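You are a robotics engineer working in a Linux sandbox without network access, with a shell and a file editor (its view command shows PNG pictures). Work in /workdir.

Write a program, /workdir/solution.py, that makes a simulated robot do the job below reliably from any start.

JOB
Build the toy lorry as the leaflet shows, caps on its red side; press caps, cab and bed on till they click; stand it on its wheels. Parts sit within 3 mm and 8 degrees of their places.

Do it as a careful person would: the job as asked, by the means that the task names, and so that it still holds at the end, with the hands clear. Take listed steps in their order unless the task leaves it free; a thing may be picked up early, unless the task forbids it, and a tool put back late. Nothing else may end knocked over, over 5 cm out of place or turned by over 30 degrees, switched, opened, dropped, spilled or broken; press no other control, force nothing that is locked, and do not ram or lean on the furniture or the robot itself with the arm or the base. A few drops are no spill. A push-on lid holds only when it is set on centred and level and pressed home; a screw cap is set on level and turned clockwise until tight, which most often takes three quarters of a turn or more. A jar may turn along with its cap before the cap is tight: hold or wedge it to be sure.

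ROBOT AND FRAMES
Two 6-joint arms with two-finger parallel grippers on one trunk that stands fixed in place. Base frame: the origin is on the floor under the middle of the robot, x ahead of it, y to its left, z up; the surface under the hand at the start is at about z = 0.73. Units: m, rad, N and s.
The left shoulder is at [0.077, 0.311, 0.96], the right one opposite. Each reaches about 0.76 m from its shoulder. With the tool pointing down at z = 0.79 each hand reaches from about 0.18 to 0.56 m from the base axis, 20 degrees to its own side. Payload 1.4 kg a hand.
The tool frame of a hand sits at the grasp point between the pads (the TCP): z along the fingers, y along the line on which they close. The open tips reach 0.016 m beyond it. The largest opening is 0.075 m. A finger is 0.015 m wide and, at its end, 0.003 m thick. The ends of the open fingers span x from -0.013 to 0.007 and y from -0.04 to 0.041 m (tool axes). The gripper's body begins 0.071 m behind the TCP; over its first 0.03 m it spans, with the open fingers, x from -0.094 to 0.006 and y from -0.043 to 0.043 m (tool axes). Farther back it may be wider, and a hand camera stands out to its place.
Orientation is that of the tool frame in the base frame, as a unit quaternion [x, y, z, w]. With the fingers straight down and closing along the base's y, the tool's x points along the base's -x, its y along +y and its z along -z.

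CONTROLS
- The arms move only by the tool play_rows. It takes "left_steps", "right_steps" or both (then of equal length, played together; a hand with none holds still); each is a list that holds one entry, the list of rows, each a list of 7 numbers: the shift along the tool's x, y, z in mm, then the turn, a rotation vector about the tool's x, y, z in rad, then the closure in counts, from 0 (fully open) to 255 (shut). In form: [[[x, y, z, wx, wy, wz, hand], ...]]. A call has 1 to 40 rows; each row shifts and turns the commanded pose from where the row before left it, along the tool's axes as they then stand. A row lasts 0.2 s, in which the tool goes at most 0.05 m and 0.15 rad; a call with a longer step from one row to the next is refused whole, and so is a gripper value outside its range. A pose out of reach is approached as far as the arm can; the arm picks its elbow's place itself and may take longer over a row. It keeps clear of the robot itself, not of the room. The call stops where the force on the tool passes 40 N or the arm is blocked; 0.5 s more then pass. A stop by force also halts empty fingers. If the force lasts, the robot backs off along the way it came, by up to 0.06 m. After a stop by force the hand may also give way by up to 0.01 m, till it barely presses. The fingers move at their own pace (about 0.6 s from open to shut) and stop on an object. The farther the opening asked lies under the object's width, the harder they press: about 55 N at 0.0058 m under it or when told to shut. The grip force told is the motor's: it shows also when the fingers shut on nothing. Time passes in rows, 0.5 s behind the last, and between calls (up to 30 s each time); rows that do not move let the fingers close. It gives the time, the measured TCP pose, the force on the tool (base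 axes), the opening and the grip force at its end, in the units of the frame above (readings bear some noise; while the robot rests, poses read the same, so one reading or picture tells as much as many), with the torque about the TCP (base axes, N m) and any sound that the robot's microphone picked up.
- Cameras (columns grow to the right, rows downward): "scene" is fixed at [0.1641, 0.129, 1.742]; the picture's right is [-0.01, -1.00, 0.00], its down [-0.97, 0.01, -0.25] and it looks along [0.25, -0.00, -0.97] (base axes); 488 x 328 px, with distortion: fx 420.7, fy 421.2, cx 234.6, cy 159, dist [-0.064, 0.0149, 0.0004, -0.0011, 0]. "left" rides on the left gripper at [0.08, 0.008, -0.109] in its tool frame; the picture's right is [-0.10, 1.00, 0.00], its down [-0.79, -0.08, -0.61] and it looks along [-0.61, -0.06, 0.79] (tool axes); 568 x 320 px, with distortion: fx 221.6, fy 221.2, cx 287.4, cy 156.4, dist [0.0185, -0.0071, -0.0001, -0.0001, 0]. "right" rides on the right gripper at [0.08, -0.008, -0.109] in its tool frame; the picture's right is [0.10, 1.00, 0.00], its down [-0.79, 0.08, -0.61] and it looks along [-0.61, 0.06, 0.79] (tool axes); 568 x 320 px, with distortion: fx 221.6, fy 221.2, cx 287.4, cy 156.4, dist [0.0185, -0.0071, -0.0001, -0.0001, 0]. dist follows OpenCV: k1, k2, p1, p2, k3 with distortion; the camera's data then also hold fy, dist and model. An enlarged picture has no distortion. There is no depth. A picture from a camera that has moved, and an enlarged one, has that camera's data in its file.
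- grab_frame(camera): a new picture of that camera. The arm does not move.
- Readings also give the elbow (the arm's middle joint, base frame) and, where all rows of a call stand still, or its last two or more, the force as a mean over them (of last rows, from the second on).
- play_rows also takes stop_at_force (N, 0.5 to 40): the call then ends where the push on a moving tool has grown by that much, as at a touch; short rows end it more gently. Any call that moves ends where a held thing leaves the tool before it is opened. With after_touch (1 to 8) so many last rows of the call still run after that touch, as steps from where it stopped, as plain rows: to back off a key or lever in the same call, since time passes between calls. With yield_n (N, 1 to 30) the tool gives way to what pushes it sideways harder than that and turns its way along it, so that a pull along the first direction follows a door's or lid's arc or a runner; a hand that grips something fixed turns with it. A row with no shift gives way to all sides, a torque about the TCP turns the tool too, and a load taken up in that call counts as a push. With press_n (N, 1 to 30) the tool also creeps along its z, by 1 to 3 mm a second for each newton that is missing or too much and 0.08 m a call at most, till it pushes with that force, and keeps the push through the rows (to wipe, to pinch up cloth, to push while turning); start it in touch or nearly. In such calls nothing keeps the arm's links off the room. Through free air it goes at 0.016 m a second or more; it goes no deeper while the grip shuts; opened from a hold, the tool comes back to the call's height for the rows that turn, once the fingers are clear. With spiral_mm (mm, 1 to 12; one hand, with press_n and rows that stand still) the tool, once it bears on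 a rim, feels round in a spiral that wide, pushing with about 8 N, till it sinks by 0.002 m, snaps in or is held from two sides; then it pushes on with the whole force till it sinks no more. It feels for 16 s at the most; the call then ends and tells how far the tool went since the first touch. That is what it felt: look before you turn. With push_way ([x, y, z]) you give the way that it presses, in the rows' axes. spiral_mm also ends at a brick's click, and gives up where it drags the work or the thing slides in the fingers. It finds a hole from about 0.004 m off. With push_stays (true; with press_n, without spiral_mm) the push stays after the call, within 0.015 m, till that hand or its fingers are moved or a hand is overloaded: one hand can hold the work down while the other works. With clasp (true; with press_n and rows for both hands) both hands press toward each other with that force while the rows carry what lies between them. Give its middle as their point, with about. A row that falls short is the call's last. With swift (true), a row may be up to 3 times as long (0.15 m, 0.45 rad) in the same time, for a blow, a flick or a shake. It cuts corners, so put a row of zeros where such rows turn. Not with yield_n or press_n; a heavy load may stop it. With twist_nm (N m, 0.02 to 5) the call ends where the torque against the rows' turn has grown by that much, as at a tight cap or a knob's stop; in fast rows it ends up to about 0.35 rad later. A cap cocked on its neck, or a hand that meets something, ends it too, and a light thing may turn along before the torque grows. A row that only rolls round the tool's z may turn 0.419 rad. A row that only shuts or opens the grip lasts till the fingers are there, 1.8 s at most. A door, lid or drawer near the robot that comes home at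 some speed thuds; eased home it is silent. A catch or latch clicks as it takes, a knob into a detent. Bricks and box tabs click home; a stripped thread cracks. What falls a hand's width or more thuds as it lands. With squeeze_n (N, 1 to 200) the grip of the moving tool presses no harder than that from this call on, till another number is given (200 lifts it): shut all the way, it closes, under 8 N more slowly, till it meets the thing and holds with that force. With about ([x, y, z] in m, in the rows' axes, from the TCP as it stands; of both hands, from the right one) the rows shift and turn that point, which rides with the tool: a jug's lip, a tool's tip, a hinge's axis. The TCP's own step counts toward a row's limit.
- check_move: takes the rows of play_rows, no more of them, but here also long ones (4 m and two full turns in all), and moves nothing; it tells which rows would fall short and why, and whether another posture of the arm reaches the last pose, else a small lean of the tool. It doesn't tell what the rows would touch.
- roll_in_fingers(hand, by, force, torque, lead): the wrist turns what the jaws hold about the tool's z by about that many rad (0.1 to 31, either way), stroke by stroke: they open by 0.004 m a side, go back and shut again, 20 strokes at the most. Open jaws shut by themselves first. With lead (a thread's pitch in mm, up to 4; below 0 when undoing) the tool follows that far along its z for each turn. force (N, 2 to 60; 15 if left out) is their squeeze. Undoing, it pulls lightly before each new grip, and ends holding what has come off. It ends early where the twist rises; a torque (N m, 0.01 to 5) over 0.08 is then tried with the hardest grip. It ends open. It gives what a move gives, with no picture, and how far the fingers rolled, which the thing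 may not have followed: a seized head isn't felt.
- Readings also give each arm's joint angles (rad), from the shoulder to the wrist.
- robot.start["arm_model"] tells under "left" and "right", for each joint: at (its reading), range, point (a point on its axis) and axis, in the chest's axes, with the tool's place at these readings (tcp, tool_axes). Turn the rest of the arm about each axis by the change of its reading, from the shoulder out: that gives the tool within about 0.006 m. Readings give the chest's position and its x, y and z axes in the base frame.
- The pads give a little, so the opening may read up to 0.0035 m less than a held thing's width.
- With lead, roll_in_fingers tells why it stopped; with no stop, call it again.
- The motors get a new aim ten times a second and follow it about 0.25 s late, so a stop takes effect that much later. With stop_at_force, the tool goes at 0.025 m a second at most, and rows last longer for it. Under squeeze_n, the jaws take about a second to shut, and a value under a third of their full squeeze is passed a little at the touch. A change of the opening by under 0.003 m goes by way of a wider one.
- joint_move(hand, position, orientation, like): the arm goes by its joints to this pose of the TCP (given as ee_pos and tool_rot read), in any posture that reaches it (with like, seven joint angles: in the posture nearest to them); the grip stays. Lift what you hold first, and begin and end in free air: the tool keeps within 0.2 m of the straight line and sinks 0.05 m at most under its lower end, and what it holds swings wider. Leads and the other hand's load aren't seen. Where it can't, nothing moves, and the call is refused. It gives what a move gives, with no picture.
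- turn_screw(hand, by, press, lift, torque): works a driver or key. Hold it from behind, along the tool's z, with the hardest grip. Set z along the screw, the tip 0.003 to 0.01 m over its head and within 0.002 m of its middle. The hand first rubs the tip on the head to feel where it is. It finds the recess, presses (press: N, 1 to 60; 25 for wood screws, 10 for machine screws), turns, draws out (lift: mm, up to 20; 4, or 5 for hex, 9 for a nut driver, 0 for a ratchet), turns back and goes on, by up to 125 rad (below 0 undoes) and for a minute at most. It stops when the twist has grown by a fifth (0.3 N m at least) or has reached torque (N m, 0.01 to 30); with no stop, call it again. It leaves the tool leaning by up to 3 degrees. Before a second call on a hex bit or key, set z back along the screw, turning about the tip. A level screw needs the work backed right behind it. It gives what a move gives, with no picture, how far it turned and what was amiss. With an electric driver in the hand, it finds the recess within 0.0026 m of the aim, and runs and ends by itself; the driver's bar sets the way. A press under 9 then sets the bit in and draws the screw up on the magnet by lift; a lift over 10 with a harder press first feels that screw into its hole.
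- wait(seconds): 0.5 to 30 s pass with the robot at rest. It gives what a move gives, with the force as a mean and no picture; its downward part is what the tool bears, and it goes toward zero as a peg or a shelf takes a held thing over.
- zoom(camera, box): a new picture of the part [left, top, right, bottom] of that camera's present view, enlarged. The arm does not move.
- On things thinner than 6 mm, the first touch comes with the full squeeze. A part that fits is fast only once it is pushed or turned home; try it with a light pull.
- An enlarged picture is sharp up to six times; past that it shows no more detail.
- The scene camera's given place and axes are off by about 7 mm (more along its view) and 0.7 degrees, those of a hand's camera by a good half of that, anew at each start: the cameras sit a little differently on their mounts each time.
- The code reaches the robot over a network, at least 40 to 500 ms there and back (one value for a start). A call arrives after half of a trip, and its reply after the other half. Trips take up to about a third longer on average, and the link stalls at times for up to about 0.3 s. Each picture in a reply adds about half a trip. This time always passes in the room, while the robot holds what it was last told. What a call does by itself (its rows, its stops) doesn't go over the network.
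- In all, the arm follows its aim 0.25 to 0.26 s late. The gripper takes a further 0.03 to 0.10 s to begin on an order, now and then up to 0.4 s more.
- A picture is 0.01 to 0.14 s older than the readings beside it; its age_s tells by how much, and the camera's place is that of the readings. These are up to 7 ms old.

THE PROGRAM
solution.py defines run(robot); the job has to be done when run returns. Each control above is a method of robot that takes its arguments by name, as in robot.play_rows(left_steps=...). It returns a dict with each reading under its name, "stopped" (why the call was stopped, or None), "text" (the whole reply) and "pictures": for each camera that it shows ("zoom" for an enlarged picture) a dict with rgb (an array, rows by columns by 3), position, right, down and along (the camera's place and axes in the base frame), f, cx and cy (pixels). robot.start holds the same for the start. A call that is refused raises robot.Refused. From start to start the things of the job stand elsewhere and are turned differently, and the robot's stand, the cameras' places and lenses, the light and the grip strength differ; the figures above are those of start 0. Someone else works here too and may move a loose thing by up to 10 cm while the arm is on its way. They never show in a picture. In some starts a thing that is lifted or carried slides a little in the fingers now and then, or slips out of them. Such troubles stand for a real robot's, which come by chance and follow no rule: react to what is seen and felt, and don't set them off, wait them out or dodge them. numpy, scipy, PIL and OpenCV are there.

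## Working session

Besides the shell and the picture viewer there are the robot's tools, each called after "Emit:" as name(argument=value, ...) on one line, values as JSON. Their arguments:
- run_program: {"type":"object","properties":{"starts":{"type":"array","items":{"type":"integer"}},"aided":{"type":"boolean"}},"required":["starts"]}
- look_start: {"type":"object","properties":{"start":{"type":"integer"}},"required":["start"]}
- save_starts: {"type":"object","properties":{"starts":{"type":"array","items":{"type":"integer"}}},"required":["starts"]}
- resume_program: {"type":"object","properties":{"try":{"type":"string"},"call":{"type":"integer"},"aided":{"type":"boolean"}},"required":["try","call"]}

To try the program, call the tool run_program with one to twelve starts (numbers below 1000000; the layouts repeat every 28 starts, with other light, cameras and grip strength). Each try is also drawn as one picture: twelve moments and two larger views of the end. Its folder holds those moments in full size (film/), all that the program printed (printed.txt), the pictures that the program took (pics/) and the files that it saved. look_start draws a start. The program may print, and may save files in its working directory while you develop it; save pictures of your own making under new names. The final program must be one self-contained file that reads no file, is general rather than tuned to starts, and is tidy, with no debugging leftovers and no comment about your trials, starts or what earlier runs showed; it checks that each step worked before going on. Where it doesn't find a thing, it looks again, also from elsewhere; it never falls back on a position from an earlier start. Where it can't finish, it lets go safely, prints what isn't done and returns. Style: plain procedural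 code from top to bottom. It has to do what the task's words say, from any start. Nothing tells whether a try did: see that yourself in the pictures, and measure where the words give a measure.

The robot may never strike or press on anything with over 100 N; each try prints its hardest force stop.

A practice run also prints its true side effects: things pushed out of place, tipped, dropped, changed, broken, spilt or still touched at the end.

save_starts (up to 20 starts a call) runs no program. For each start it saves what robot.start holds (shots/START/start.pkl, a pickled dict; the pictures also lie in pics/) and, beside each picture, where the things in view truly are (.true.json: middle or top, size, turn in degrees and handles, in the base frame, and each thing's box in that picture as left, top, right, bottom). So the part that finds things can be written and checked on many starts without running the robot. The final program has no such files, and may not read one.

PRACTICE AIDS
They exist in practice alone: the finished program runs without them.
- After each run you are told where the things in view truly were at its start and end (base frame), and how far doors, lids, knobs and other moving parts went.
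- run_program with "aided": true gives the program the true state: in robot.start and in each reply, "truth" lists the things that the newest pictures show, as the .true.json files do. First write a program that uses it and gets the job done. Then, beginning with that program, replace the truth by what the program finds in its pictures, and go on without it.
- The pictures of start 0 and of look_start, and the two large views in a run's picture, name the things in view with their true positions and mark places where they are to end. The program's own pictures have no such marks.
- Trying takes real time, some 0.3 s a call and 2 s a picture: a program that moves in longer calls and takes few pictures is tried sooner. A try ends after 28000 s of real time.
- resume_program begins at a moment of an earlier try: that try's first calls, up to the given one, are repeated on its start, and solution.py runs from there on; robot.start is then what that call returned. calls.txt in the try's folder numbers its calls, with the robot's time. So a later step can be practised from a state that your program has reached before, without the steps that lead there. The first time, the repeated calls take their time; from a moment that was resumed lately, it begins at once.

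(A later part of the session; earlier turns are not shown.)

```bash
cd /workdir && cat src/40_vision.py src/50_motion.py src/55_room.py
```

```text
# ---------------------------------------------------------------- measuring in pictures

CUES = {"dark": ("dark", "grey"), "steel": ("dark", "light")}


def tone_of(tone, rgb):
    """A number that is higher on a shape of that tone than around it."""
    r, g, b = rgb[..., 0], rgb[..., 1], rgb[..., 2]
    if tone in ("dark", "light"):
        return (-0.5 if tone == "dark" else 0.5) * np.log((r + g + b) / 3 + 12)
    if tone == "grey":
        return -abs(tone_of("wood", rgb))
    more, less = {"yellow": (g, b), "wood": (r, b), "red": (r, g), "blue": (b, r)}[tone]
    return (more - less) / (more + less + 20)


def pixels(view, points):
    return points[..., :2] / points[..., 2:] * view.f + view.centre


def rays(view, uv):
    uv = np.asarray(uv, float)
    return np.concatenate([(uv - view.centre) / view.f, np.ones(uv.shape[:-1] + (1,))], -1)


def on_level(view, uv, z):
    """Where the sight lines through these pixels meet the level z, in the base frame."""
    C = camera_pose(view.arm)
    along = rays(view, uv) @ C[:3, :3].T
    return C[:3, 3] + along * (z - C[2, 3]) / np.minimum(along[..., 2:], -1e-3)


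def in_view(view, uv, margin):
    return np.all((uv > margin) & (uv < np.array(view.rgb.shape[1::-1]) - 1 - margin), axis=-1)


def colours(view, uv):
    grid = uv.reshape(len(uv), -1, 2).astype(np.float32)
    return cv2.remap(view.rgb, grid, None, cv2.INTER_LINEAR, borderMode=cv2.BORDER_REPLICATE).reshape(*uv.shape[:-1], 3)


def solids_in_view(w, view, but):
    """The planes, in the camera's frame, of all that may hide the thing `but`."""
    to_camera = inverse(camera_pose(view.arm))
    bodies = [(where(t), t.shapes, 0.3 * MM) for t in w.things if t is not but]
    if but.kind != "fingertips":
        bodies.append((where(view.arm), gripper_shapes(view.opening), 0.6 * MM))
    return [s.planes @ inverse(to_camera @ T) - [0, 0, 0, margin]
            for T, shapes, margin in bodies for s in shapes if s.planes is not None]


def crossed(points, planes, reach=0.993):
    """Which sight lines pass through the convex solid before reach times the way to the points."""
    slope = points @ planes[:, :3].T
    meet = -planes[:, 3] / np.where(abs(slope) < 1e-12, 1e-12, slope)
    enter = np.where(slope < 0, meet, 0).max(1, initial=0)
    return enter < np.where(slope >= 0, meet, reach).min(1, initial=reach)


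def shape_outline(view, s, M):
    """Points on the outline of one shape at the pose M in the camera's frame, and outward normals in the picture."""
    corners = apply(M, s.points)
    if corners[:, 2].min() < 0.01:
        return None
    if s.facing is not None and M[:3, :3] @ s.facing @ corners.mean(0) > -0.15 * norm(corners.mean(0)):
        return None
    uv = pixels(view, corners)
    order = cv2.convexHull(uv.astype(np.float32), returnPoints=False).ravel()
    ahead = np.roll(order, -1)
    side = uv[ahead] - uv[order]
    ends = np.cumsum(norm(side))
    if s.facing is not None and ends[-1] < 30:
        return None
    count = int(np.clip(ends[-1] / 4, 12, 240))
    along = (np.arange(count) + 0.5) * ends[-1] / count
    k = np.searchsorted(ends, along)
    share = (1 - (ends[k] - along) / norm(side[k]))[:, None]
    near, far = corners[order[k]], corners[ahead[k]]
    share = share * near[:, 2:] / (share * near[:, 2:] + (1 - share) * far[:, 2:])
    points = near + share * (far - near)
    normals = side[k][:, ::-1] * [1, -1] / norm(side[k])[:, None]
    outward = np.c_[normals, -np.sum(normals * points[:, :2], 1) / points[:, 2]]
    return points + s.rounding * outward / norm(outward)[:, None], normals


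def outline(view, thing, M, solids):
    """The visible outline: points, normals and which shape each belongs to; and the share that is visible."""
    found, total = [], 0
    own = [(s, s.planes @ inverse(M)) for s in thing.shapes if s.planes is not None]
    for number, s in enumerate(thing.shapes):
        drawn = s.tone and shape_outline(view, s, M)
        if not drawn:
            continue
        points, normals = drawn
        beside = [rays(view, pixels(view, points) + k * normals) * points[:, 2:] for k in (-2, 2)]
        keep = np.ones(len(points), bool)
        for other, planes in own:
            if other is not s and s.facing is None:
                keep &= ~crossed(beside[1], planes, 9)
        total += keep.sum()
        keep &= in_view(view, pixels(view, points), 4)
        for planes in solids:
            keep &= ~crossed(beside[1], planes) & ~crossed(beside[0], planes, 0.97)
        found.append((points[keep], normals[keep], np.full(keep.sum(), number)))
    if not found:
        return np.zeros((0, 3)), np.zeros((0, 2)), np.zeros(0, int), 0.0
    points, normals, numbers = (np.concatenate(part) for part in zip(*found))
    return points, normals, numbers, len(points) / max(total, 1)


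def edge_profiles(view, thing, points, normals, numbers, reach):
    """Across each outline point, from -reach to reach pixels: how like its edge it looks, and the colour slope."""
    across = np.arange(-reach - 2, reach + 3)[:, None, None] * normals[:, None, None]
    along = np.array([-1.5, 0, 1.5])[:, None] * (normals[:, ::-1] * [1, -1])[:, None, None]
    rgb = colours(view, pixels(view, points)[:, None, None] + across + along).mean(2)
    score = np.zeros((len(points), 2 * reach + 1))
    for number in np.unique(numbers):
        tone, own = thing.shapes[number].tone, numbers == number
        level = np.array([tone_of(cue, rgb[own]) for cue in CUES.get(tone, [tone])])
        score[own] = (level[..., :-4] + 2 * level[..., 1:-3] - 2 * level[..., 3:-1] - level[..., 4:]).max(0) / 3
    slope = norm(rgb[:, 3:-1] - rgb[:, 1:-3])
    return np.maximum(score, 0) / (abs(score) + 0.08), slope


def best_shift(score, normals, reach):
    """The shift in the picture that lays the most outline points on edges."""
    steps = np.arange(-reach, reach + 1)
    shifts = np.stack(np.meshgrid(steps, steps), -1).reshape(-1, 2)
    shifts = shifts[norm(shifts) <= reach]
    places = np.rint(shifts @ normals.T).astype(int) + reach
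    total = score[np.arange(len(normals)), places].mean(1) * (1 - 0.15 * (norm(shifts) / reach)**2)
    return shifts[total.argmax()]


def nearest_edges(score, slope, expected, width):
    """For each outline point the offset of its edge, to a fraction of a pixel, and the edge's strength."""
    reach = score.shape[1] // 2
    offsets, rows = np.arange(-reach, reach + 1), np.arange(len(score))
    peak = (score * np.exp(-0.5 * ((offsets - expected[:, None]) / width)**2)).argmax(1)
    strength = score[rows, peak]
    peak = np.where(abs(offsets - offsets[peak, None]) <= 1, slope * (score + 0.1), -1)[:, 1:-1].argmax(1) + 1
    before, top, after = (slope[rows, peak + k] for k in (-1, 0, 1))
    fraction = 0.5 * (before - after) / np.minimum(before + after - 2 * top, -1e-6)
    return offsets[peak] + np.clip(fraction, -1, 1), strength


def edge_equations(view, thing, M, points, normals, numbers):
    """How each edge offset changes with a step of M, and with a bias in the size of its shape."""
    along = np.c_[normals, -np.sum(normals * points[:, :2], 1) / points[:, 2]] * view.f / points[:, 2:]
    return np.hstack([along, np.cross(points - M[:3, 3], along), np.eye(len(thing.shapes))[numbers]])


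def fit(w, view, thing, start=None, reach=None):
    """Fits a thing's outline to the picture, from its estimated pose or from start. None if it is hidden."""
    C = camera_pose(view.arm)
    expected = inverse(C) @ where(thing)
    M = expected if start is None else inverse(C) @ start
    J = np.linalg.solve(to_twist(where(thing)[:3, 3], C[:3, :3]), twists(w, thing) - camera_twists(w, view.arm))
    noise = spread(0.1 + 0.25 * norm(M[:3, 3]) / MM / view.f, 0.12)**2
    doubt = J @ w.P @ J.T + np.diag(noise)
    if reach is None:
        reach = 3 + 3 * view.f * np.sqrt(np.trace(doubt[:3, :3])) / norm(M[:3, 3])
    solids = solids_in_view(w, view, thing)
    prior = np.eye(6 + len(thing.shapes)) / (0.5**2 + (0.1 * MM * view.f / norm(M[:3, 3]))**2)
    prior[:6, :6] = np.linalg.inv(doubt)
    for width in (None, 4, 2.5, 1.5, 1.5):
        points, normals, numbers, share = outline(view, thing, M, solids)
        if len(points) < 8:
            return None
        span = int(2 * width + 1 if width else np.clip(reach, 4, 45))
        score, slope = edge_profiles(view, thing, points, normals, numbers, span)
        guess = np.zeros(len(points)) if width else normals @ best_shift(score, normals, span)
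        width = width or np.clip(span / 4, 2, 6)
        offsets, strength = nearest_edges(score, slope, guess, width)
        A = edge_equations(view, thing, M, points, normals, numbers)
        gone = np.r_[difference(M, expected), np.zeros(len(thing.shapes))]
        for _ in range(4):
            trust = strength**2 / (1 + ((offsets - guess) / (0.5 * width))**2)**2 / 0.45**2
            step = np.linalg.solve(A.T * trust @ A + prior, A.T @ (trust * offsets) - prior @ gone)
            guess = A @ step
        linear_about, M = M, nudged(M, step[:6])
    H, pull = A.T * trust @ A, A.T @ (trust * offsets)
    blend = H[:6, 6:] @ np.linalg.inv(H[6:, 6:] + prior[6:, 6:])
    weight = H[:6, :6] - blend @ H[6:, :6]
    pull = pull[:6] - blend @ pull[6:] + weight @ difference(linear_about, expected)
    soften = np.linalg.inv(np.eye(6) + weight * noise)
    agree = (abs(offsets - guess) < 1.2) & (strength > 0.3)
    moved = difference(M, expected)
    return Record(J=J, weight=soften @ weight, pull=soften @ pull, pose=C @ M, share=share, count=len(agree),
                  agreeing=agree.sum(), support=agree.mean(), merit=2 * agree.sum() - len(agree),
                  surprise=np.sqrt(moved @ prior[:6, :6] @ moved),
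                  contrast=np.percentile(strength[numbers == numbers[0]], 25))


def accept(w, thing, found):
    learn(w, found.J, found.weight, found.pull)
    thing.seen, thing.missed = thing.seen + 1, 0


# ---------------------------------------------------------------- moving an arm
# The joints are soft: each trails its aim by its friction and its load, so aims are set relative to the readings.

STIFFNESS = np.array([80, 80, 80, 10, 10, 10])
IDLE_LAG, LAG_PER_LOAD = np.array([3.3, 3.6, 5, 4, 4.5, 4.6]) * 1e-3, np.array([0, 1.2, 1, 5.5, 4, 0]) * 1e-3
SLOWING_DOWN = np.r_[0:16:4, 16:1000:10] * MM


def reading_pose(reply, hand):
    return pose(reply[hand + "_ee_pos"], Rotation.from_quat(reply[hand + "_tool_rot"]).as_matrix())


def listen(w, reply):
    w.heard += "".join(line for line in reply["text"].splitlines() if line.startswith("heard"))


def lose(w, thing, reason):
    """Forgets a thing that has to be looked for again, and gives up the attempt."""
    w.last_seen[thing.kind] = spot_under(thing)
    if thing in w.things:
        drop_thing(w, thing)
    raise Setback(f"the {thing.kind} {reason}")


def take_readings(w, reply):
    for hand, arm in w.arms.items():
        note_joints(w, arm, joint_angles(hand, reading_pose(reply, hand)))
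        arm.opening, arm.force = reply[hand + "_width"], np.array(reply[hand + "_contact_force"])
        arm.joints = list(reply[hand + "_joint angles"])
    listen(w, reply)


def play(w, arm, aims):
    """Plays one row for each of these joint aims. A stop, or the loss of what the hand holds, is a setback."""
    aims = np.clip(aims, JOINT_LOW, JOINT_HIGH)
    for first in range(0, len(aims), 40):
        poses = [tool_pose(arm.hand, q) for q in [arm.aim, *aims[first:first + 40]]]
        steps = [inverse(a) @ b for a, b in zip(poses, poses[1:])]
        rows = [[*(step[:3, 3] / MM).tolist(), *rotation_vector(step[:3, :3]).tolist(), arm.closure] for step in steps]
        reply = w.robot.play_rows(**{arm.hand + "_steps": [rows]})
        take_readings(w, reply)
        arm.aim = aims[first:first + 40][-1]
        if reply["stopped"]:
            arm.aim, arm.way, arm.load, arm.adrift = arm.q, np.zeros(6), 0, True
        for thing in children(w, arm):
            if arm.opening < 0.8 * arm.width - 2 * MM or "left the tool" in (reply["stopped"] or ""):
                lose(w, thing, "has slipped out of the fingers")
        if reply["stopped"]:
            raise Setback(reply["stopped"])


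def reset_aim(w, arm):
    """After a stop the aim is known only roughly. In free air, this sets it anew."""
    T, q = tool_pose(arm.hand, arm.q), arm.q
    take_readings(w, w.robot.joint_move(hand=arm.hand, position=T[:3, 3].tolist(), like=arm.joints,
                                        orientation=Rotation.from_matrix(T[:3, :3]).as_quat().tolist()))
    arm.aim, arm.way, arm.load, arm.adrift = q, np.zeros(6), 0, False


def between(hand, a, b, stride):
    """Joint angles from after a up to b, so spaced that the tool goes at most stride from one to the next."""
    poses = [tool_pose(hand, q) for q in np.linspace(a, b, 7)]
    fastest = np.max([[norm(d[:3]), norm(d[3:])] for d in map(difference, poses[1:], poses)], 0)
    return list(np.linspace(a, b, 2 + int(6 * max(fastest / (stride, 0.13))))[1:])


def friction_lag(arm, q):
    return IDLE_LAG + LAG_PER_LOAD * abs(gravity_load(arm.hand, q))


def sag(arm, q, load):
    """How far the joints give under this weight at the pinch point."""
    heights = [apply(tool_pose(arm.hand, q + step), PINCH)[2] for step in np.eye(7, 6) * 1e-5]
    return load * (heights[6] - heights[:6]) / 1e-5 / STIFFNESS


def weight_held(w, arm):
    return sum(WEIGHT[member.kind] for thing in children(w, arm) for member in family(w, thing))


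def follow(w, arm, places):
    """Leads the joint readings through these places."""
    aims, last = [arm.aim], arm.q
    lead = (arm.aim - arm.q + sag(arm, arm.q, arm.load)) / friction_lag(arm, arm.q)
    arm.load = weight_held(w, arm)
    for place in places:
        moves = abs(place - last) > 1e-3
        way = np.where(moves, np.sign(place - last), arm.way)
        kept = np.exp(-abs(place - last) / 0.3)
        lead = np.where(way == arm.way, kept * lead + (1 - kept) * way, 1.1 * way + 0.25 * lead)
        aim = place + lead * friction_lag(arm, place) - sag(arm, place, arm.load)
        aims += between(arm.hand, aims[-1], aim, 40 * MM)
        arm.way, last = way, np.where(moves, place, last)
    play(w, arm, aims[1:])


def glide(w, arm, *goals):
    """Moves the tool along straight lines through these true poses, slowly as it comes to each."""
    poses = []
    for start, goal in zip((where(arm),) + goals, goals):
        step = difference(goal, start)
        length = max(norm(step[:3]), 0.1 * norm(step[3:]), MM)
        poses += [nudged(start, step * (1 - left / length)) for left in SLOWING_DOWN[SLOWING_DOWN < length][::-1]]
    follow(w, arm, [reading_for(arm, joints_toward(arm, T)) for T in poses])


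def push_down(w, arm, force):
    """Sets the joint aims so far beyond where the joints are that the hand pushes down with this force."""
    arm.way, arm.load = np.zeros(6), weight_held(w, arm)
    aim = arm.q + sag(arm, arm.q, force - arm.load)
    play(w, arm, between(arm.hand, arm.aim, aim, 10 * MM) + [aim])


def set_opening(w, arm, opening):
    closure = int(np.clip(round(255 * (1 - opening / FULL_OPENING)), 0, 255))
    if closure != arm.closure:
        arm.closure = closure
        play(w, arm, [arm.aim] * 2)


# ---------------------------------------------------------------- keeping clear of things
# The arm and its load are spheres (x, y, z, radius); all else is boxes with rounded upright edges.

PARKED = np.array([0.6, 0.0, 1.6, 1.3, 0.0, 0.0])
ROOM_TO_TRAVEL, ROOM_TO_WORK, ROOM_TO_TOUCH = 22 * MM, 12 * MM, 2.5 * MM


@functools.lru_cache(None)
def hand_spheres(opening_mm):
    depths, backs, thicknesses = np.array(FINGER[::-1]).T
    spheres = []
    for z in (14.6, 10, 5, 0, -6, -12, -19, -27, -36, -46, -58):
        back, r = np.interp(z, depths, backs), np.interp(z, depths, thicknesses) / 2
        spheres += [(x, side * (opening_mm / 2 + r), z, r) for side in (-1, 1)
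                    for x in np.linspace(7 - r, back + r, 3 if z > 0 else 6)]
    spheres += [(x, y, -84, 15) for x in np.linspace(-82, -6, 6) for y in np.linspace(-32, 32, 5)]
    spheres += [(-44, 0, z, 38) for z in (-115, -140)] + [(89, y, -121, 15) for y in (-8, 8)]
    spheres += [(x, 0, -140 + 0.2 * x, 16) for x in (0, 20, 40, 60)]
    return np.array(spheres) * MM


def load_spheres(w, thing, T):
    """Points on a thing, and on all that sits on it, were it at the pose T."""
    spheres = []
    for member in family(w, thing):
        for s in member.shapes:
            grid = itertools.product(*[np.linspace(-h, h, 2 + int(h / (10 * MM))) for h in s.half])
            points = s.points[::1 + len(s.points) // 24] if s.is_round else s.middle + np.array(list(grid))
            spheres += list(apply(T @ inverse(where(thing)) @ where(member), points))
    return np.pad(spheres, ((0, 0), (0, 1)))


def tool_spheres(w, arm):
    loads = [load_spheres(w, thing, thing.T) for thing in children(w, arm)]
    return np.vstack([hand_spheres(round(arm.opening / MM))] + loads)


def arm_spheres(hand, q, on_tool):
    shoulder, elbow, end, wrist, tool = arm_chain(hand, q)
    links = np.r_[np.linspace(elbow, end, 6), [wrist[:3, 3], (shoulder + elbow) / 2]]
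    return np.r_[np.c_[links, np.array([48] + [37] * 5 + [48, 48]) * MM], np.c_[apply(tool, on_tool[:, :3]), on_tool[:, 3]]]


def obstacles(w, arm, room, near=(), without=()):
    """All that the arm can hit and the room to leave around it; the things in `near` need hardly any."""
    skipped = [member for thing in children(w, arm) + list(without) for member in family(w, thing)]
    touched = [member for thing in near if thing is not w.table for member in family(w, thing)]
    boxes = [(pose((0, 0, TABLE_Z - 1)), (2, 2, 1), 0, ROOM_TO_TOUCH if near else room)]
    for thing in w.things:
        needed = ROOM_TO_TOUCH if thing in touched else room + (15 * MM if thing.kind == "leaflet" else 0)
        boxes += [(where(thing) @ pose(s.middle), s.half, s.half[0] * s.is_round, needed)
                  for s in thing.shapes if s.is_solid and thing not in skipped]
    for other in w.arms.values():
        if other is not arm and not near:
            bulk = np.array([(-44, 0, -80, 85), (0, 0, -10, 45), (80, 0, -121, 35)]) * MM
            boxes += [(pose(s[:3]), s[[3, 3, 3]], s[3], room) for s in arm_spheres(other.hand, true_joints(other), bulk)]
    poses, halves, corners, rooms = (np.array(column, float) for column in zip(*boxes))
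    return Record(poses=poses, halves=halves[:, None], corners=corners[:, None], rooms=rooms)


def freedom(scene, spheres):
    """For each obstacle, the gap to the nearest sphere as a share of the room it should have."""
    out = abs((spheres[:, :3] - scene.poses[:, None, :3, 3]) @ scene.poses[:, :3, :3]) - scene.halves
    x, y, z = out[..., 0] + scene.corners, out[..., 1] + scene.corners, out[..., 2]
    side = np.hypot(np.maximum(x, 0), np.maximum(y, 0)) + np.minimum(np.maximum(x, y), 0) - scene.corners
    gaps = np.hypot(np.maximum(side, 0), np.maximum(z, 0)) + np.minimum(np.maximum(side, z), 0)
    return (gaps - spheres[:, 3]).min(1) / scene.rooms


def ways_out(arm, q):
    """Lists of joint angles that lead from q up into free air."""
    T = tool_pose(arm.hand, q)
    inward = -turn_z(q[0])[:, 0]
    steps = [0.05 * UP, 0.1 * UP, 0.06 * UP + 0.05 * inward, -0.06 * T[:3, 2], 0.12 * UP + 0.1 * inward]
    raised = [np.clip(joints_toward(arm, shifted(T, step)), JOINT_LOW + 0.04, JOINT_HIGH - 0.04) for step in steps]
    tucked = np.r_[q[0], PARKED[1:3], np.clip(q[1:4].sum() - PARKED[1:3].sum(), -1.3, 1.3), q[4:]]
    return [[]] + [[r] for r in raised] + [[r, tucked] for r in raised[:4]]


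def travel(w, arm, goal):
    """Takes the arm through free air to these true joint angles, by the shortest route that leaves room."""
    scene, on_tool, start = obstacles(w, arm, ROOM_TO_TRAVEL), tool_spheres(w, arm), true_joints(arm)
    ends = [(arm_spheres(arm.hand, q, on_tool[:1])[-1, :3], freedom(scene, arm_spheres(arm.hand, q, on_tool)))
            for q in (start, goal)]

    @functools.lru_cache(None)
    def lack(a, b):
        worst = 0
        for q in between(arm.hand, np.array(a), np.array(b), 20 * MM):
            spheres = arm_spheres(arm.hand, q, on_tool)
            wanted = np.min([free - 0.1 + norm(spheres[8, :3] - place) / 0.2 for place, free in ends], 0)
            worst = max(worst, (np.minimum(wanted, 1) - freedom(scene, spheres)).max())
            if worst > 0.7:
                return np.inf
        return worst

    routes = [[start] + out + back[::-1] + [goal] for out in ways_out(arm, start) for back in ways_out(arm, goal)]
    _, route = cheapest([(norm(np.diff(route, axis=0)).sum(), route) for route in routes],
                        lambda route: 20 * max(lack(tuple(a), tuple(b)) for a, b in zip(route, route[1:])))
    if route is None:
        raise Setback(f"the {arm.hand} arm finds no free way")
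    follow(w, arm, [reading_for(arm, q) for q in route[1:]])
    if arm.adrift:
        reset_aim(w, arm)


def cheapest(options, further):
    """The lowest total cost and its item, among (cost, item) pairs whose further cost takes time to work out."""
    best = (np.inf, None)
    for cost, item in sorted(options, key=lambda option: option[0]):
        if cost >= best[0]:
            break
        cost += further(item)
        if cost < best[0]:
            best = (cost, item)
    return best


def park(w, arm):
    goal = PARKED * [OUTWARD[arm.hand], 1, 1, 1, 1, 1]
    if norm(true_joints(arm) - goal) > 0.2:
        travel(w, arm, goal)
```

```bash
cd /workdir && cat src/60_looking.py src/65_survey.py
```

```text
# ---------------------------------------------------------------- finding things

PLAINEST_FIRST = ("wheel", "jig", "cab", "bed", "chassis", "axle", "cap", "spacer")


def picture_pose(shot):
    return pose(shot["position"], Rotation.from_matrix(np.c_[shot["right"], shot["down"], shot["along"]]).as_matrix())


def picture(w, arm, about=None):
    """A view from the arm's camera, enlarged on the given points."""
    size = np.array(arm.lens["rgb"].shape[1::-1], float)
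    corner, span = np.zeros(2), size
    if about is not None:
        seen = apply(inverse(camera_pose(arm)), about)
        uv = seen[:, :2] / np.maximum(seen[:, 2:], 0.01) * arm.lens["f"] + (arm.lens["cx"], arm.lens["cy"])
        low, high = np.clip(uv.min(0), 0, size), np.clip(uv.max(0), 0, size)
        span = size * np.clip(max((high - low + 24) / size), 0.2, 1)
        corner = np.clip((low + high - span) / 2, 0, size - span)
    box = np.r_[corner, np.minimum(corner + span, size)].round(1).tolist()
    reply = w.robot.zoom(camera=arm.hand, box=box)
    listen(w, reply)
    shot = reply["pictures"]["zoom"]
    note_joints(w, arm, joint_angles(arm.hand, picture_pose(shot) @ inverse(arm.mount)))
    return Record(arm=arm, q=arm.q, rgb=(shot["rgb"] * arm.gains).astype(np.float32), f=shot["f"],
                  centre=np.array([shot["cx"], shot["cy"]]) - 0.5, opening=arm.opening)


def balance_colours(w, arm, views):
    """Takes the camera's colour cast out of these views and all later ones: the table's middle is grey."""
    spots = np.array(list(itertools.product(np.arange(0.33, 0.58, 0.01), np.arange(-0.2, 0.2, 0.01), [TABLE_Z])))
    samples = []
    for view in views:
        note_joints(w, arm, view.q)
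        uv = pixels(view, apply(inverse(camera_pose(arm)), spots))
        columns, rows = uv[in_view(view, uv, 4)].astype(int).T
        samples += list(view.rgb[rows, columns][~covered_by(view, [])[rows, columns]] + 1)
    gains = 1 / np.median(samples / np.mean(samples, 1, keepdims=True), 0)
    arm.gains = arm.gains * gains
    for view in views:
        view.rgb *= gains


def best_fit(w, view, thing, starts, reach=None):
    """The best of the fits from several starting poses, fitted once more."""
    fits = [found for found in (fit(w, view, thing, start, reach) for start in starts) if found]
    return fit(w, view, thing, max(fits, key=lambda found: found.merit).pose, 4) if fits else None


def find_fingertips(w, view):
    """Learns from a view of the open fingers how the camera sits on the hand."""
    tips = add_thing(w, "fingertips", view.arm, np.eye(4), spread(0.3, 0.2))
    tips.shapes = [finger_slab(slices, side, view.opening, tone)
                   for side in (-1, 1) for slices, tone in ((FINGER[:3], "dark"), (FINGER[2:5], None))]
    along = camera_pose(view.arm)[:3, 2]
    found = best_fit(w, view, tips, [shifted(where(tips), depth * MM * along) for depth in range(-21, 22, 7)], 45)
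    good = found is not None and found.support > 0.7
    if good:
        accept(w, tips, found)
    drop_thing(w, tips)
    return good


def colour_masks(view):
    rgb = cv2.GaussianBlur(view.rgb, (0, 0), 0.6)
    red, yellow, level = tone_of("red", rgb), tone_of("yellow", rgb), rgb.mean(2)
    around = cv2.medianBlur(np.clip(level, 0, 255).astype(np.uint8), 41)
    wood = (red > 0.045) & (yellow > 0.02) & (yellow < 0.3)
    pale = cv2.blur(yellow - red, (3, 3)) > 0.04
    return {"wheel": yellow > 0.3, "cab": red + yellow < -0.14, "bed": yellow > 0.3, "chassis": wood & pale,
            "jig": wood & ~pale & (red < 0.22), "cap": red > 0.22, "spacer": (level < 0.62 * around) & (red < 0.12)}


def hull_in_picture(view, points):
    return cv2.convexHull(pixels(view, points).astype(np.float32))


def covered_by(view, things):
    """The pixels that these things and the hand itself take up."""
    mask = np.zeros(view.rgb.shape[:2], np.uint8)
    to_camera = inverse(camera_pose(view.arm))
    for T, shapes in [(where(view.arm), gripper_shapes(view.opening))] + [(where(t), t.shapes) for t in things]:
        for points in (apply(to_camera @ T, s.points) for s in shapes):
            if points[:, 2].min() > 0.005:
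                cv2.fillConvexPoly(mask, np.rint(hull_in_picture(view, points)).astype(np.int32), 1)
    return cv2.dilate(mask, np.ones((5, 5))) > 0


def resting(kind, R):
    """The pose on the table, with its middle over the origin, of a part that is turned by R."""
    points = np.vstack([s.points for s in SHAPES[kind] if s.tone]) @ R.T
    return pose(np.r_[-(points.max(0) + points.min(0))[:2] / 2, -points[:, 2].min()], R)


def coloured_points(kind):
    """The corners of that part of a thing which shows in its colour mask."""
    return np.vstack([s.points for s in SHAPES[kind][kind == "wheel":] if s.tone])


def guesses(view, kind, blob, rests):
    """Poses at which a part of this kind would look like the blob (a convex hull in the picture), best first."""
    to_camera, area = inverse(camera_pose(view.arm)), cv2.contourArea(blob)
    points, found = coloured_points(kind), []

    def under_middle(hull, level):
        m = cv2.moments(hull)
        return on_level(view, (m["m10"] / m["m00"], m["m01"] / m["m00"]), level) * (1, 1, 0)

    for rest in (shifted(rest, TABLE_Z * UP) for rest in rests):
        level = apply(rest, points)[:, 2].mean()
        middle = under_middle(blob, level)
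        for yaw in [0] if kind in ROUND and abs(rest[2, 2]) > 0.9 else np.arange(0, 360, 10) * DEG:
            T = pose(middle, turn_z(yaw)) @ rest
            if apply(to_camera @ T, points)[:, 2].min() < 0.02:
                break
            hull = hull_in_picture(view, apply(to_camera @ T, points))
            if not 0.3 < area / cv2.contourArea(hull) < 3:
                break
            T = shifted(T, middle - under_middle(hull, level))
            hull = hull_in_picture(view, apply(to_camera @ T, points))
            shared = cv2.intersectConvexConvex(hull, blob)[0]
            found.append((shared / (area + cv2.contourArea(hull) - shared), T))
    return [T for overlap, T in sorted(found, key=lambda guess: -guess[0]) if overlap > 0.5]


def blobs(w, view, mask, farthest):
    """Convex hulls of the patches in the mask that may be something on the open table."""
    to_camera = inverse(camera_pose(view.arm))
    screens = [s.planes @ inverse(to_camera @ where(t)) for t in w.things if t.kind in ("stand", "leaflet")
               for s in t.shapes if s.planes is not None]
    grey = abs(tone_of("wood", view.rgb)) < 0.07
    for contour in cv2.findContours(mask.astype(np.uint8), cv2.RETR_EXTERNAL, cv2.CHAIN_APPROX_SIMPLE)[0]:
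        corners = contour.reshape(-1, 1, 2) + np.array([(-0.5, 0), (0.5, 0), (0, -0.5), (0, 0.5)])
        hull = cv2.convexHull(corners.reshape(-1, 2).astype(np.float32))
        x, y, wide, high = cv2.boundingRect(contour)
        place = on_level(view, [(x + wide / 2, y + high / 2)], TABLE_Z)
        sight = place[0] - camera_pose(view.arm)[:3, 3]
        if (7 < cv2.contourArea(hull) < 1.8 * mask[y:y + high, x:x + wide].sum()
                and place[0, 0] > 0.1 and norm(place[0, :2]) < farthest and -sight[2] > 0.3 * norm(sight)
                and grey[max(y - 8, 0):y + high + 8, max(x - 8, 0):x + wide + 8].mean() > 0.15
                and not any(crossed(apply(to_camera, place), planes)[0] for planes in screens)):
            yield hull


def is_good(found, support=0.65):
    return found is not None and found.support > support and found.surprise < 5


def measure(w, view, thing):
    """Fits a known thing where it should be. True if it is there."""
    found = fit(w, view, thing)
    if found is None or (found.share < 0.3 and (thing.kind not in ("chassis", "axle") or found.count < 16)):
        return False
    if not is_good(found):
        found = fit(w, view, thing, found.pose, 5) or found
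    is_held, is_small = thing.parent.kind == "arm", thing.kind in ("spacer", "cap")
    if thing.kind == "chassis" and thing.parent.kind != "jig" and 0.5 < found.support < 0.93:
        found = after_shove(w, view, thing, found)
    if is_held and (found.support < (0.55 if is_small else 0.85) or found.surprise > 3):
        found = after_slide(w, view, thing, found, 2 if is_small else 10)
    elif found.support > 0.8 and found.surprise > 4:
        found = after_nudge(w, view, thing, found)
    if thing.kind in ("cab", "chassis") and thing.parent is w.table and not children(w, thing):
        found = facing_right_way(w, view, thing, found)
    if not is_good(found, 0.55 if is_held else 0.65):
        return False
    accept(w, thing, found)
    return True


def after_shove(w, view, thing, found):
    """Tries whether a long thing is farther off along its length than a fit reaches, and gives the fit that holds."""
    before = w.P.copy()
    loosen(w, thing, spread((25, 0, 0), 0), thing.T[:3, :3])
    shoved = best_fit(w, view, thing, [found.pose @ pose((x * MM, 0, 0)) for x in range(-42, 43, 7)], 10)
    if is_good(shoved, max(found.support + 0.05, 0.8)) and shoved.agreeing > found.agreeing + 5:
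        return shoved
    w.P = before
    return found


def after_slide(w, view, thing, found, degrees):
    """Tries whether a held thing has slid in the fingers, and gives the fit that holds."""
    before = w.P.copy()
    loosen(w, thing, spread((4, 0.3, 4), (1, degrees, 1)))
    slid = best_fit(w, view, thing, [where(thing) @ pose(R=turn_y(a * degrees * DEG)) for a in (0, -0.8, 0.8)])
    if is_good(slid) and (found.surprise > 3 or slid.support > found.support + 0.1):
        return slid
    w.P = before
    return found


def after_nudge(w, view, thing, found):
    """Tries whether a thing that shows beside its place was nudged, or the arm is off; gives the fit that holds."""
    before, rows, base = w.P.copy(), view.arm.rows[PASSING], base_of(w, thing)
    w.P[rows, rows] += (2 * PASSING_SPREAD)**2
    if base.kind != "jig" and base.parent is w.table:
        loosen(w, base, lying_spread(base.kind, base.T) / 10)
    again = fit(w, view, thing, found.pose, 4)
    if is_good(again, 0.8):
        return again
    w.P = before
    return found


def stripe_seen(view, T):
    """Above zero where the red stripe shows on a chassis at the pose T, below zero where it should but doesn't."""
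    M = inverse(camera_pose(view.arm)) @ T
    points = apply(M, [(x, -CHASSIS_WIDTH / 2, AXLE_HEIGHT) for x in np.linspace(-35 * MM, 35 * MM, 15)])
    high = 12 * MM * view.f * (M[:3, 1] @ points[7]) / norm(points[7])**2
    if high < 2.5 or points[:, 2].min() < 0.01:
        return 0
    uv = pixels(view, points)
    rgb = colours(view, uv[None])[0]
    return np.sign(tone_of("red", rgb) - 0.2)[in_view(view, uv, 2) & (tone_of("wood", rgb) > 0.12)].sum()


def facing_right_way(w, view, thing, found):
    """Weighs which end is the front, turns the thing round if it is the other one, and gives the fit that holds."""
    half_turn = pose(R=turn_z(np.pi))
    thing.T = thing.T @ half_turn
    other = fit(w, view, thing, found.pose @ half_turn, 5)
    if other and (is_good(found) or is_good(other)):
        stripe = stripe_seen(view, found.pose) - stripe_seen(view, other.pose)
        thing.direction += found.merit - other.merit if thing.kind == "cab" else stripe
    if thing.direction < 0:
        thing.direction = -thing.direction
        return other
    thing.T = thing.T @ half_turn
    return found


def share_in_view(w, view, thing):
    return outline(view, thing, inverse(camera_pose(view.arm)) @ where(thing), solids_in_view(w, view, thing))[3]


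def is_gone(w, view, thing, mask):
    """Whether the thing's place is in plain view and shows hardly any of its colour."""
    if share_in_view(w, view, thing) < 0.7:
        return False
    M = inverse(camera_pose(view.arm)) @ where(thing)
    hull = hull_in_picture(view, apply(M, coloured_points(thing.kind)))
    place = cv2.fillConvexPoly(np.zeros(mask.shape, np.uint8), np.rint(hull).astype(np.int32), 1)
    near = cv2.dilate(place, np.ones((7, 7))) > 0
    return place.sum() > 25 and mask[near].sum() < 0.2 * place.sum()


def take_in(w, view, kind, starts, unseen):
    """Fits a part to a blob: a known one that may be there, or else a new one. Gives the thing, or None."""
    on_table = inverse(where(w.table)) @ starts[0]
    thing = add_thing(w, kind, w.table, on_table, lying_spread(kind, on_table))
    found = best_fit(w, view, thing, starts, 8)
    if found is not None:
        thing.T = nudged(thing.T, difference(found.pose, where(thing)) * (lying_spread(kind, on_table) > 10 * MM))
        found = fit(w, view, thing, found.pose, 4)
    if not is_good(found, 0.72) or found.share < 0.6 or (kind == "spacer" and found.contrast < 0.55):
        drop_thing(w, thing)
        return None
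    thing.shapes = []
    for known in [other for other in loose(w, kind) if other in unseen]:
        apart = norm(found.pose[:2, 3] - where(known)[:2, 3])
        again = fit(w, view, known, pose(found.pose[:3, 3], where(known)[:3, :3]), 8) if apart < 0.06 else None
        if is_good(again):
            accept(w, known, again)
            drop_thing(w, thing)
            return known
        if apart < WIDTH[kind] and not children(w, known):
            thing.seen = known.seen
            drop_thing(w, known)
    thing.shapes = SHAPES[kind]
    found = fit(w, view, thing, found.pose, 4) or found
    accept(w, thing, found)
    return thing


def measure_all(w, view):
    """Measures the known things in a view, the held and the plainest first, and gives those that are there."""
    note_joints(w, view.arm, view.q)
    things = [thing for kind in PLAINEST_FIRST for thing in w.things if thing.kind == kind]
    return [thing for thing in sorted(things, key=lambda t: t.parent is not view.arm) if measure(w, view, thing)]


def notice(w, view, kinds=PARTS, farthest=0.92):
    """Measures the known things in a view and takes in the parts that no known thing explains."""
    seen = measure_all(w, view)
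    unseen = [t for t in children(w, w.table) if t.kind in PLAINEST_FIRST and t not in seen and not children(w, t)]
    masks = colour_masks(view)
    for kind in kinds:
        present = [t for t in w.things if t.kind in PLAINEST_FIRST and t not in unseen]
        for blob in blobs(w, view, masks[kind] & ~covered_by(view, present), farthest):
            starts = guesses(view, kind, blob, w.rests[kind])[:4]
            thing = starts and take_in(w, view, kind, starts, unseen)
            unseen = [other for other in unseen if other is not thing]
    for thing in unseen:
        if thing.kind in PARTS and thing in loose(w, thing.kind) and is_gone(w, view, thing, masks[thing.kind]):
            thing.missed += 1
            if thing.missed >= min(thing.seen, 2):
                w.last_seen[thing.kind] = spot_under(thing)
                drop_thing(w, thing)


def find_leaflet(w, views):
    """The leaflet stands behind the jig: tries its light sheet at all places there."""
    edges = [(x, 0, 0, 1) for x in range(-200, 201, 25)] + [(side * 210, y, -side, 0) for side in (-1, 1)
                                                           for y in range(20, 200, 25)]
    pairs = np.array([[(x + k * dx, y + k * dy, 0) for k in (9, -9)] for x, y, dx, dy in edges]) * MM
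    behind = where(w.jig) @ pose(R=turn_z(0 if where(w.jig)[:2, 1] @ where(w.jig)[:2, 3] > 0 else np.pi))
    places = [behind @ pose((x * MM, y * MM, 0), turn_z(yaw * DEG) @ turn_x(LEAFLET_SLOPE))
              for x in range(-240, 241, 15) for y in range(40, 280, 8) for yaw in range(-15, 16, 3)]
    points = np.array([apply(T, pairs) for T in places], np.float32)
    score = np.zeros(len(places))
    for view in views:
        note_joints(w, view.arm, view.q)
        light = np.where(covered_by(view, []), np.nan, tone_of("light", view.rgb)).astype(np.float32)
        seen = apply(inverse(camera_pose(view.arm)).astype(np.float32), points).reshape(len(places), -1, 3)
        uv = np.where(seen[..., 2:] > 0.02, pixels(view, seen), -9).astype(np.float32)
        level = cv2.remap(light, uv, None, cv2.INTER_NEAREST, borderValue=np.nan)
        score += np.nansum(np.clip(level[:, ::2] - level[:, 1::2], -0.15, 0.15), 1)
    add_thing(w, "leaflet", w.table, inverse(where(w.table)) @ places[score.argmax()], spread(0, 0))


def read_survey(w, views):
    """Finds the big parts first, which shows where the jig and the leaflet are, and then all the rest."""
    for view in views:
        notice(w, view, ("wheel", "cab", "bed", "chassis", "jig"), farthest=0.75)
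    jigs = sorted(loose(w, "jig"), key=lambda thing: thing.seen)
    if not jigs:
        return False
    w.jig = jigs.pop()
    for thing in jigs:
        drop_thing(w, thing)
    w.axles = [add_thing(w, "axle", w.jig, pose((x, 0, JIG_TOP)), spread((0.3, 0.3, 0.1), (0.2, 0.2, 0)))
               for x in (-AXLE_X, AXLE_X)]
    find_leaflet(w, views)
    for view in views:
        notice(w, view)
    return True


# ---------------------------------------------------------------- looking round

NEAR_LOOK, FAR_LOOK = (0.1, 1.8, 1.42), (0.55, 1.15, 1.42)
FIRST_LOOKS = [(12, NEAR_LOOK, 0), (-22, NEAR_LOOK, 0)] + [(swing, FAR_LOOK, 0) for swing in (-55, -28, -2, 24)]
FURTHER_LOOKS = [(swing, FAR_LOOK, roll) for swing in (-42, -15, 12) for roll in (-80, 80)] + [
    (swing, NEAR_LOOK, roll) for swing in (-45, 0, 40) for roll in (-70, 70)]


def look_posture(arm, look):
    swing, reach, roll = look
    return np.r_[swing * DEG * OUTWARD[arm.hand], reach, 0, roll * DEG]


def call_on(w, arm):
    """Parks the other arm, so that this one has the table to itself."""
    for other in w.arms.values():
        if other is not arm:
            park(w, other)
    w.busy = arm


def look_from(w, arm, look):
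    call_on(w, arm)
    set_opening(w, arm, 0)
    travel(w, arm, look_posture(arm, look))


def looks_toward(w, point):
    """All looks of both arms, those first that have this point well in view above the fingers."""
    def off_middle(option):
        arm, look = option
        seen = apply(inverse(tool_pose(arm.hand, look_posture(arm, look)) @ arm.mount), point)
        return norm(seen[:2] + (0, 0.35 * seen[2])) + 0.3 * abs(seen[2] - 0.25) + 0.05 * (arm is not w.busy)

    return sorted(itertools.product(w.arms.values(), FIRST_LOOKS + FURTHER_LOOKS), key=off_middle)


def surroundings(points, margin):
    return np.vstack([points + step for step in np.r_[np.eye(3), -np.eye(3)] * margin])


def look_for(w, thing):
    """Whether the thing shows plainly where it should be, seen from where the hand is or else from elsewhere."""
    for option in [None] + looks_toward(w, where(thing)[:3, 3])[:4]:
        if option:
            look_from(w, *option)
        view = picture(w, w.busy, surroundings(corners_of(thing, where(thing)), play_of(w, thing)))
        if (thing.kind == "chassis" or share_in_view(w, view, thing) > 0.55) and thing in measure_all(w, view):
            return True
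    return False


def is_sure(thing):
    """One glimpse may be of a shadow; of the cab and the chassis it also has to be sure which end is the front."""
    return thing.seen > 2 and (thing.kind not in ("cab", "chassis") or thing.direction > 12)


def is_as_expected(w, view):
    """Where several known things are in view, at least one of them shows in its place."""
    due = [thing for thing in w.things if thing.seen > 2 and share_in_view(w, view, thing) > 0.6]
    return len(due) < 2 or any(is_good(fit(w, view, thing), 0.8) for thing in due)


def look_round(w, arm, about=None):
    """Takes in what is in view, and looks closely at parts that have hardly been seen so far."""
    for _ in range(8):
        view = picture(w, arm, about)
        if is_as_expected(w, view):
            break
    notice(w, view)
    for thing in [thing for kind in PARTS for thing in loose(w, kind) if thing.seen < 3]:
        if share_in_view(w, view, thing) > 0.5:
            thing.seen += 1
            if not measure(w, picture(w, arm, corners_of(thing, where(thing))), thing):
                drop_thing(w, thing)


def search(w, kind, count):
    """Looks over the table until so many parts of the kind are sure: first where one was seen, and round the jig."""
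    for thing in loose(w, kind):
        if not is_sure(thing):
            w.last_seen[kind] = spot_under(thing)
    square = np.array([(x, y, 0) for x in (-0.1, 0.1) for y in (-0.1, 0.1)])
    for arm, look in looks_toward(w, w.last_seen.setdefault(kind, spot_under(w.jig))):
        for spot in (None, w.last_seen[kind], spot_under(w.jig)):
            if sum(map(is_sure, loose(w, kind))) >= count:
                return
            if spot is None:
                look_from(w, arm, look)
            look_round(w, arm, None if spot is None else square + spot)


def find(w, kind):
    search(w, kind, 1)
    if not loose(w, kind):
        raise Setback(f"no {kind} is to be seen")
    return [thing for thing in loose(w, kind) if is_sure(thing)] or loose(w, kind)


def learn_camera(w, arm):
    """Finds the camera's seat from a look at the open fingers."""
    tips = np.array([(7, y, z) for y in (-55, 55) for z in (24, -30)]) * MM
    set_opening(w, arm, FULL_OPENING)
    for look in FIRST_LOOKS:
        travel(w, arm, look_posture(arm, look))
        if find_fingertips(w, picture(w, arm, apply(where(arm), tips))):
            return
    raise Setback(f"the {arm.hand} camera does not show the fingers")


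def survey(w):
    """Looks over the whole table with both hands and finds the jig and the parts."""
    views = []
    for thing in children(w, w.table):
        drop_thing(w, thing)
    for arm in w.arms.values():
        call_on(w, arm)
        learn_camera(w, arm)
    for looks in (FIRST_LOOKS, FURTHER_LOOKS):
        for arm in sorted(w.arms.values(), key=lambda arm: arm is not w.busy):
            for look in looks:
                look_from(w, arm, look)
                views.append(picture(w, arm))
            balance_colours(w, arm, [view for view in views if view.arm is arm])
        if read_survey(w, views):
            kit = [thing for thing in children(w, w.table) if thing.seen > 2]
            w.bench = ConvexHull(np.vstack([corners_of(thing, where(thing)) for thing in kit])[:, :2]).equations
            if not all(axle.seen or look_for(w, axle) for axle in w.axles):
                raise Setback("the jig shows without its axles")
            for kind, count in PARTS.items():
                search(w, kind, count)
            return
    raise Setback("the jig is not to be seen")
```

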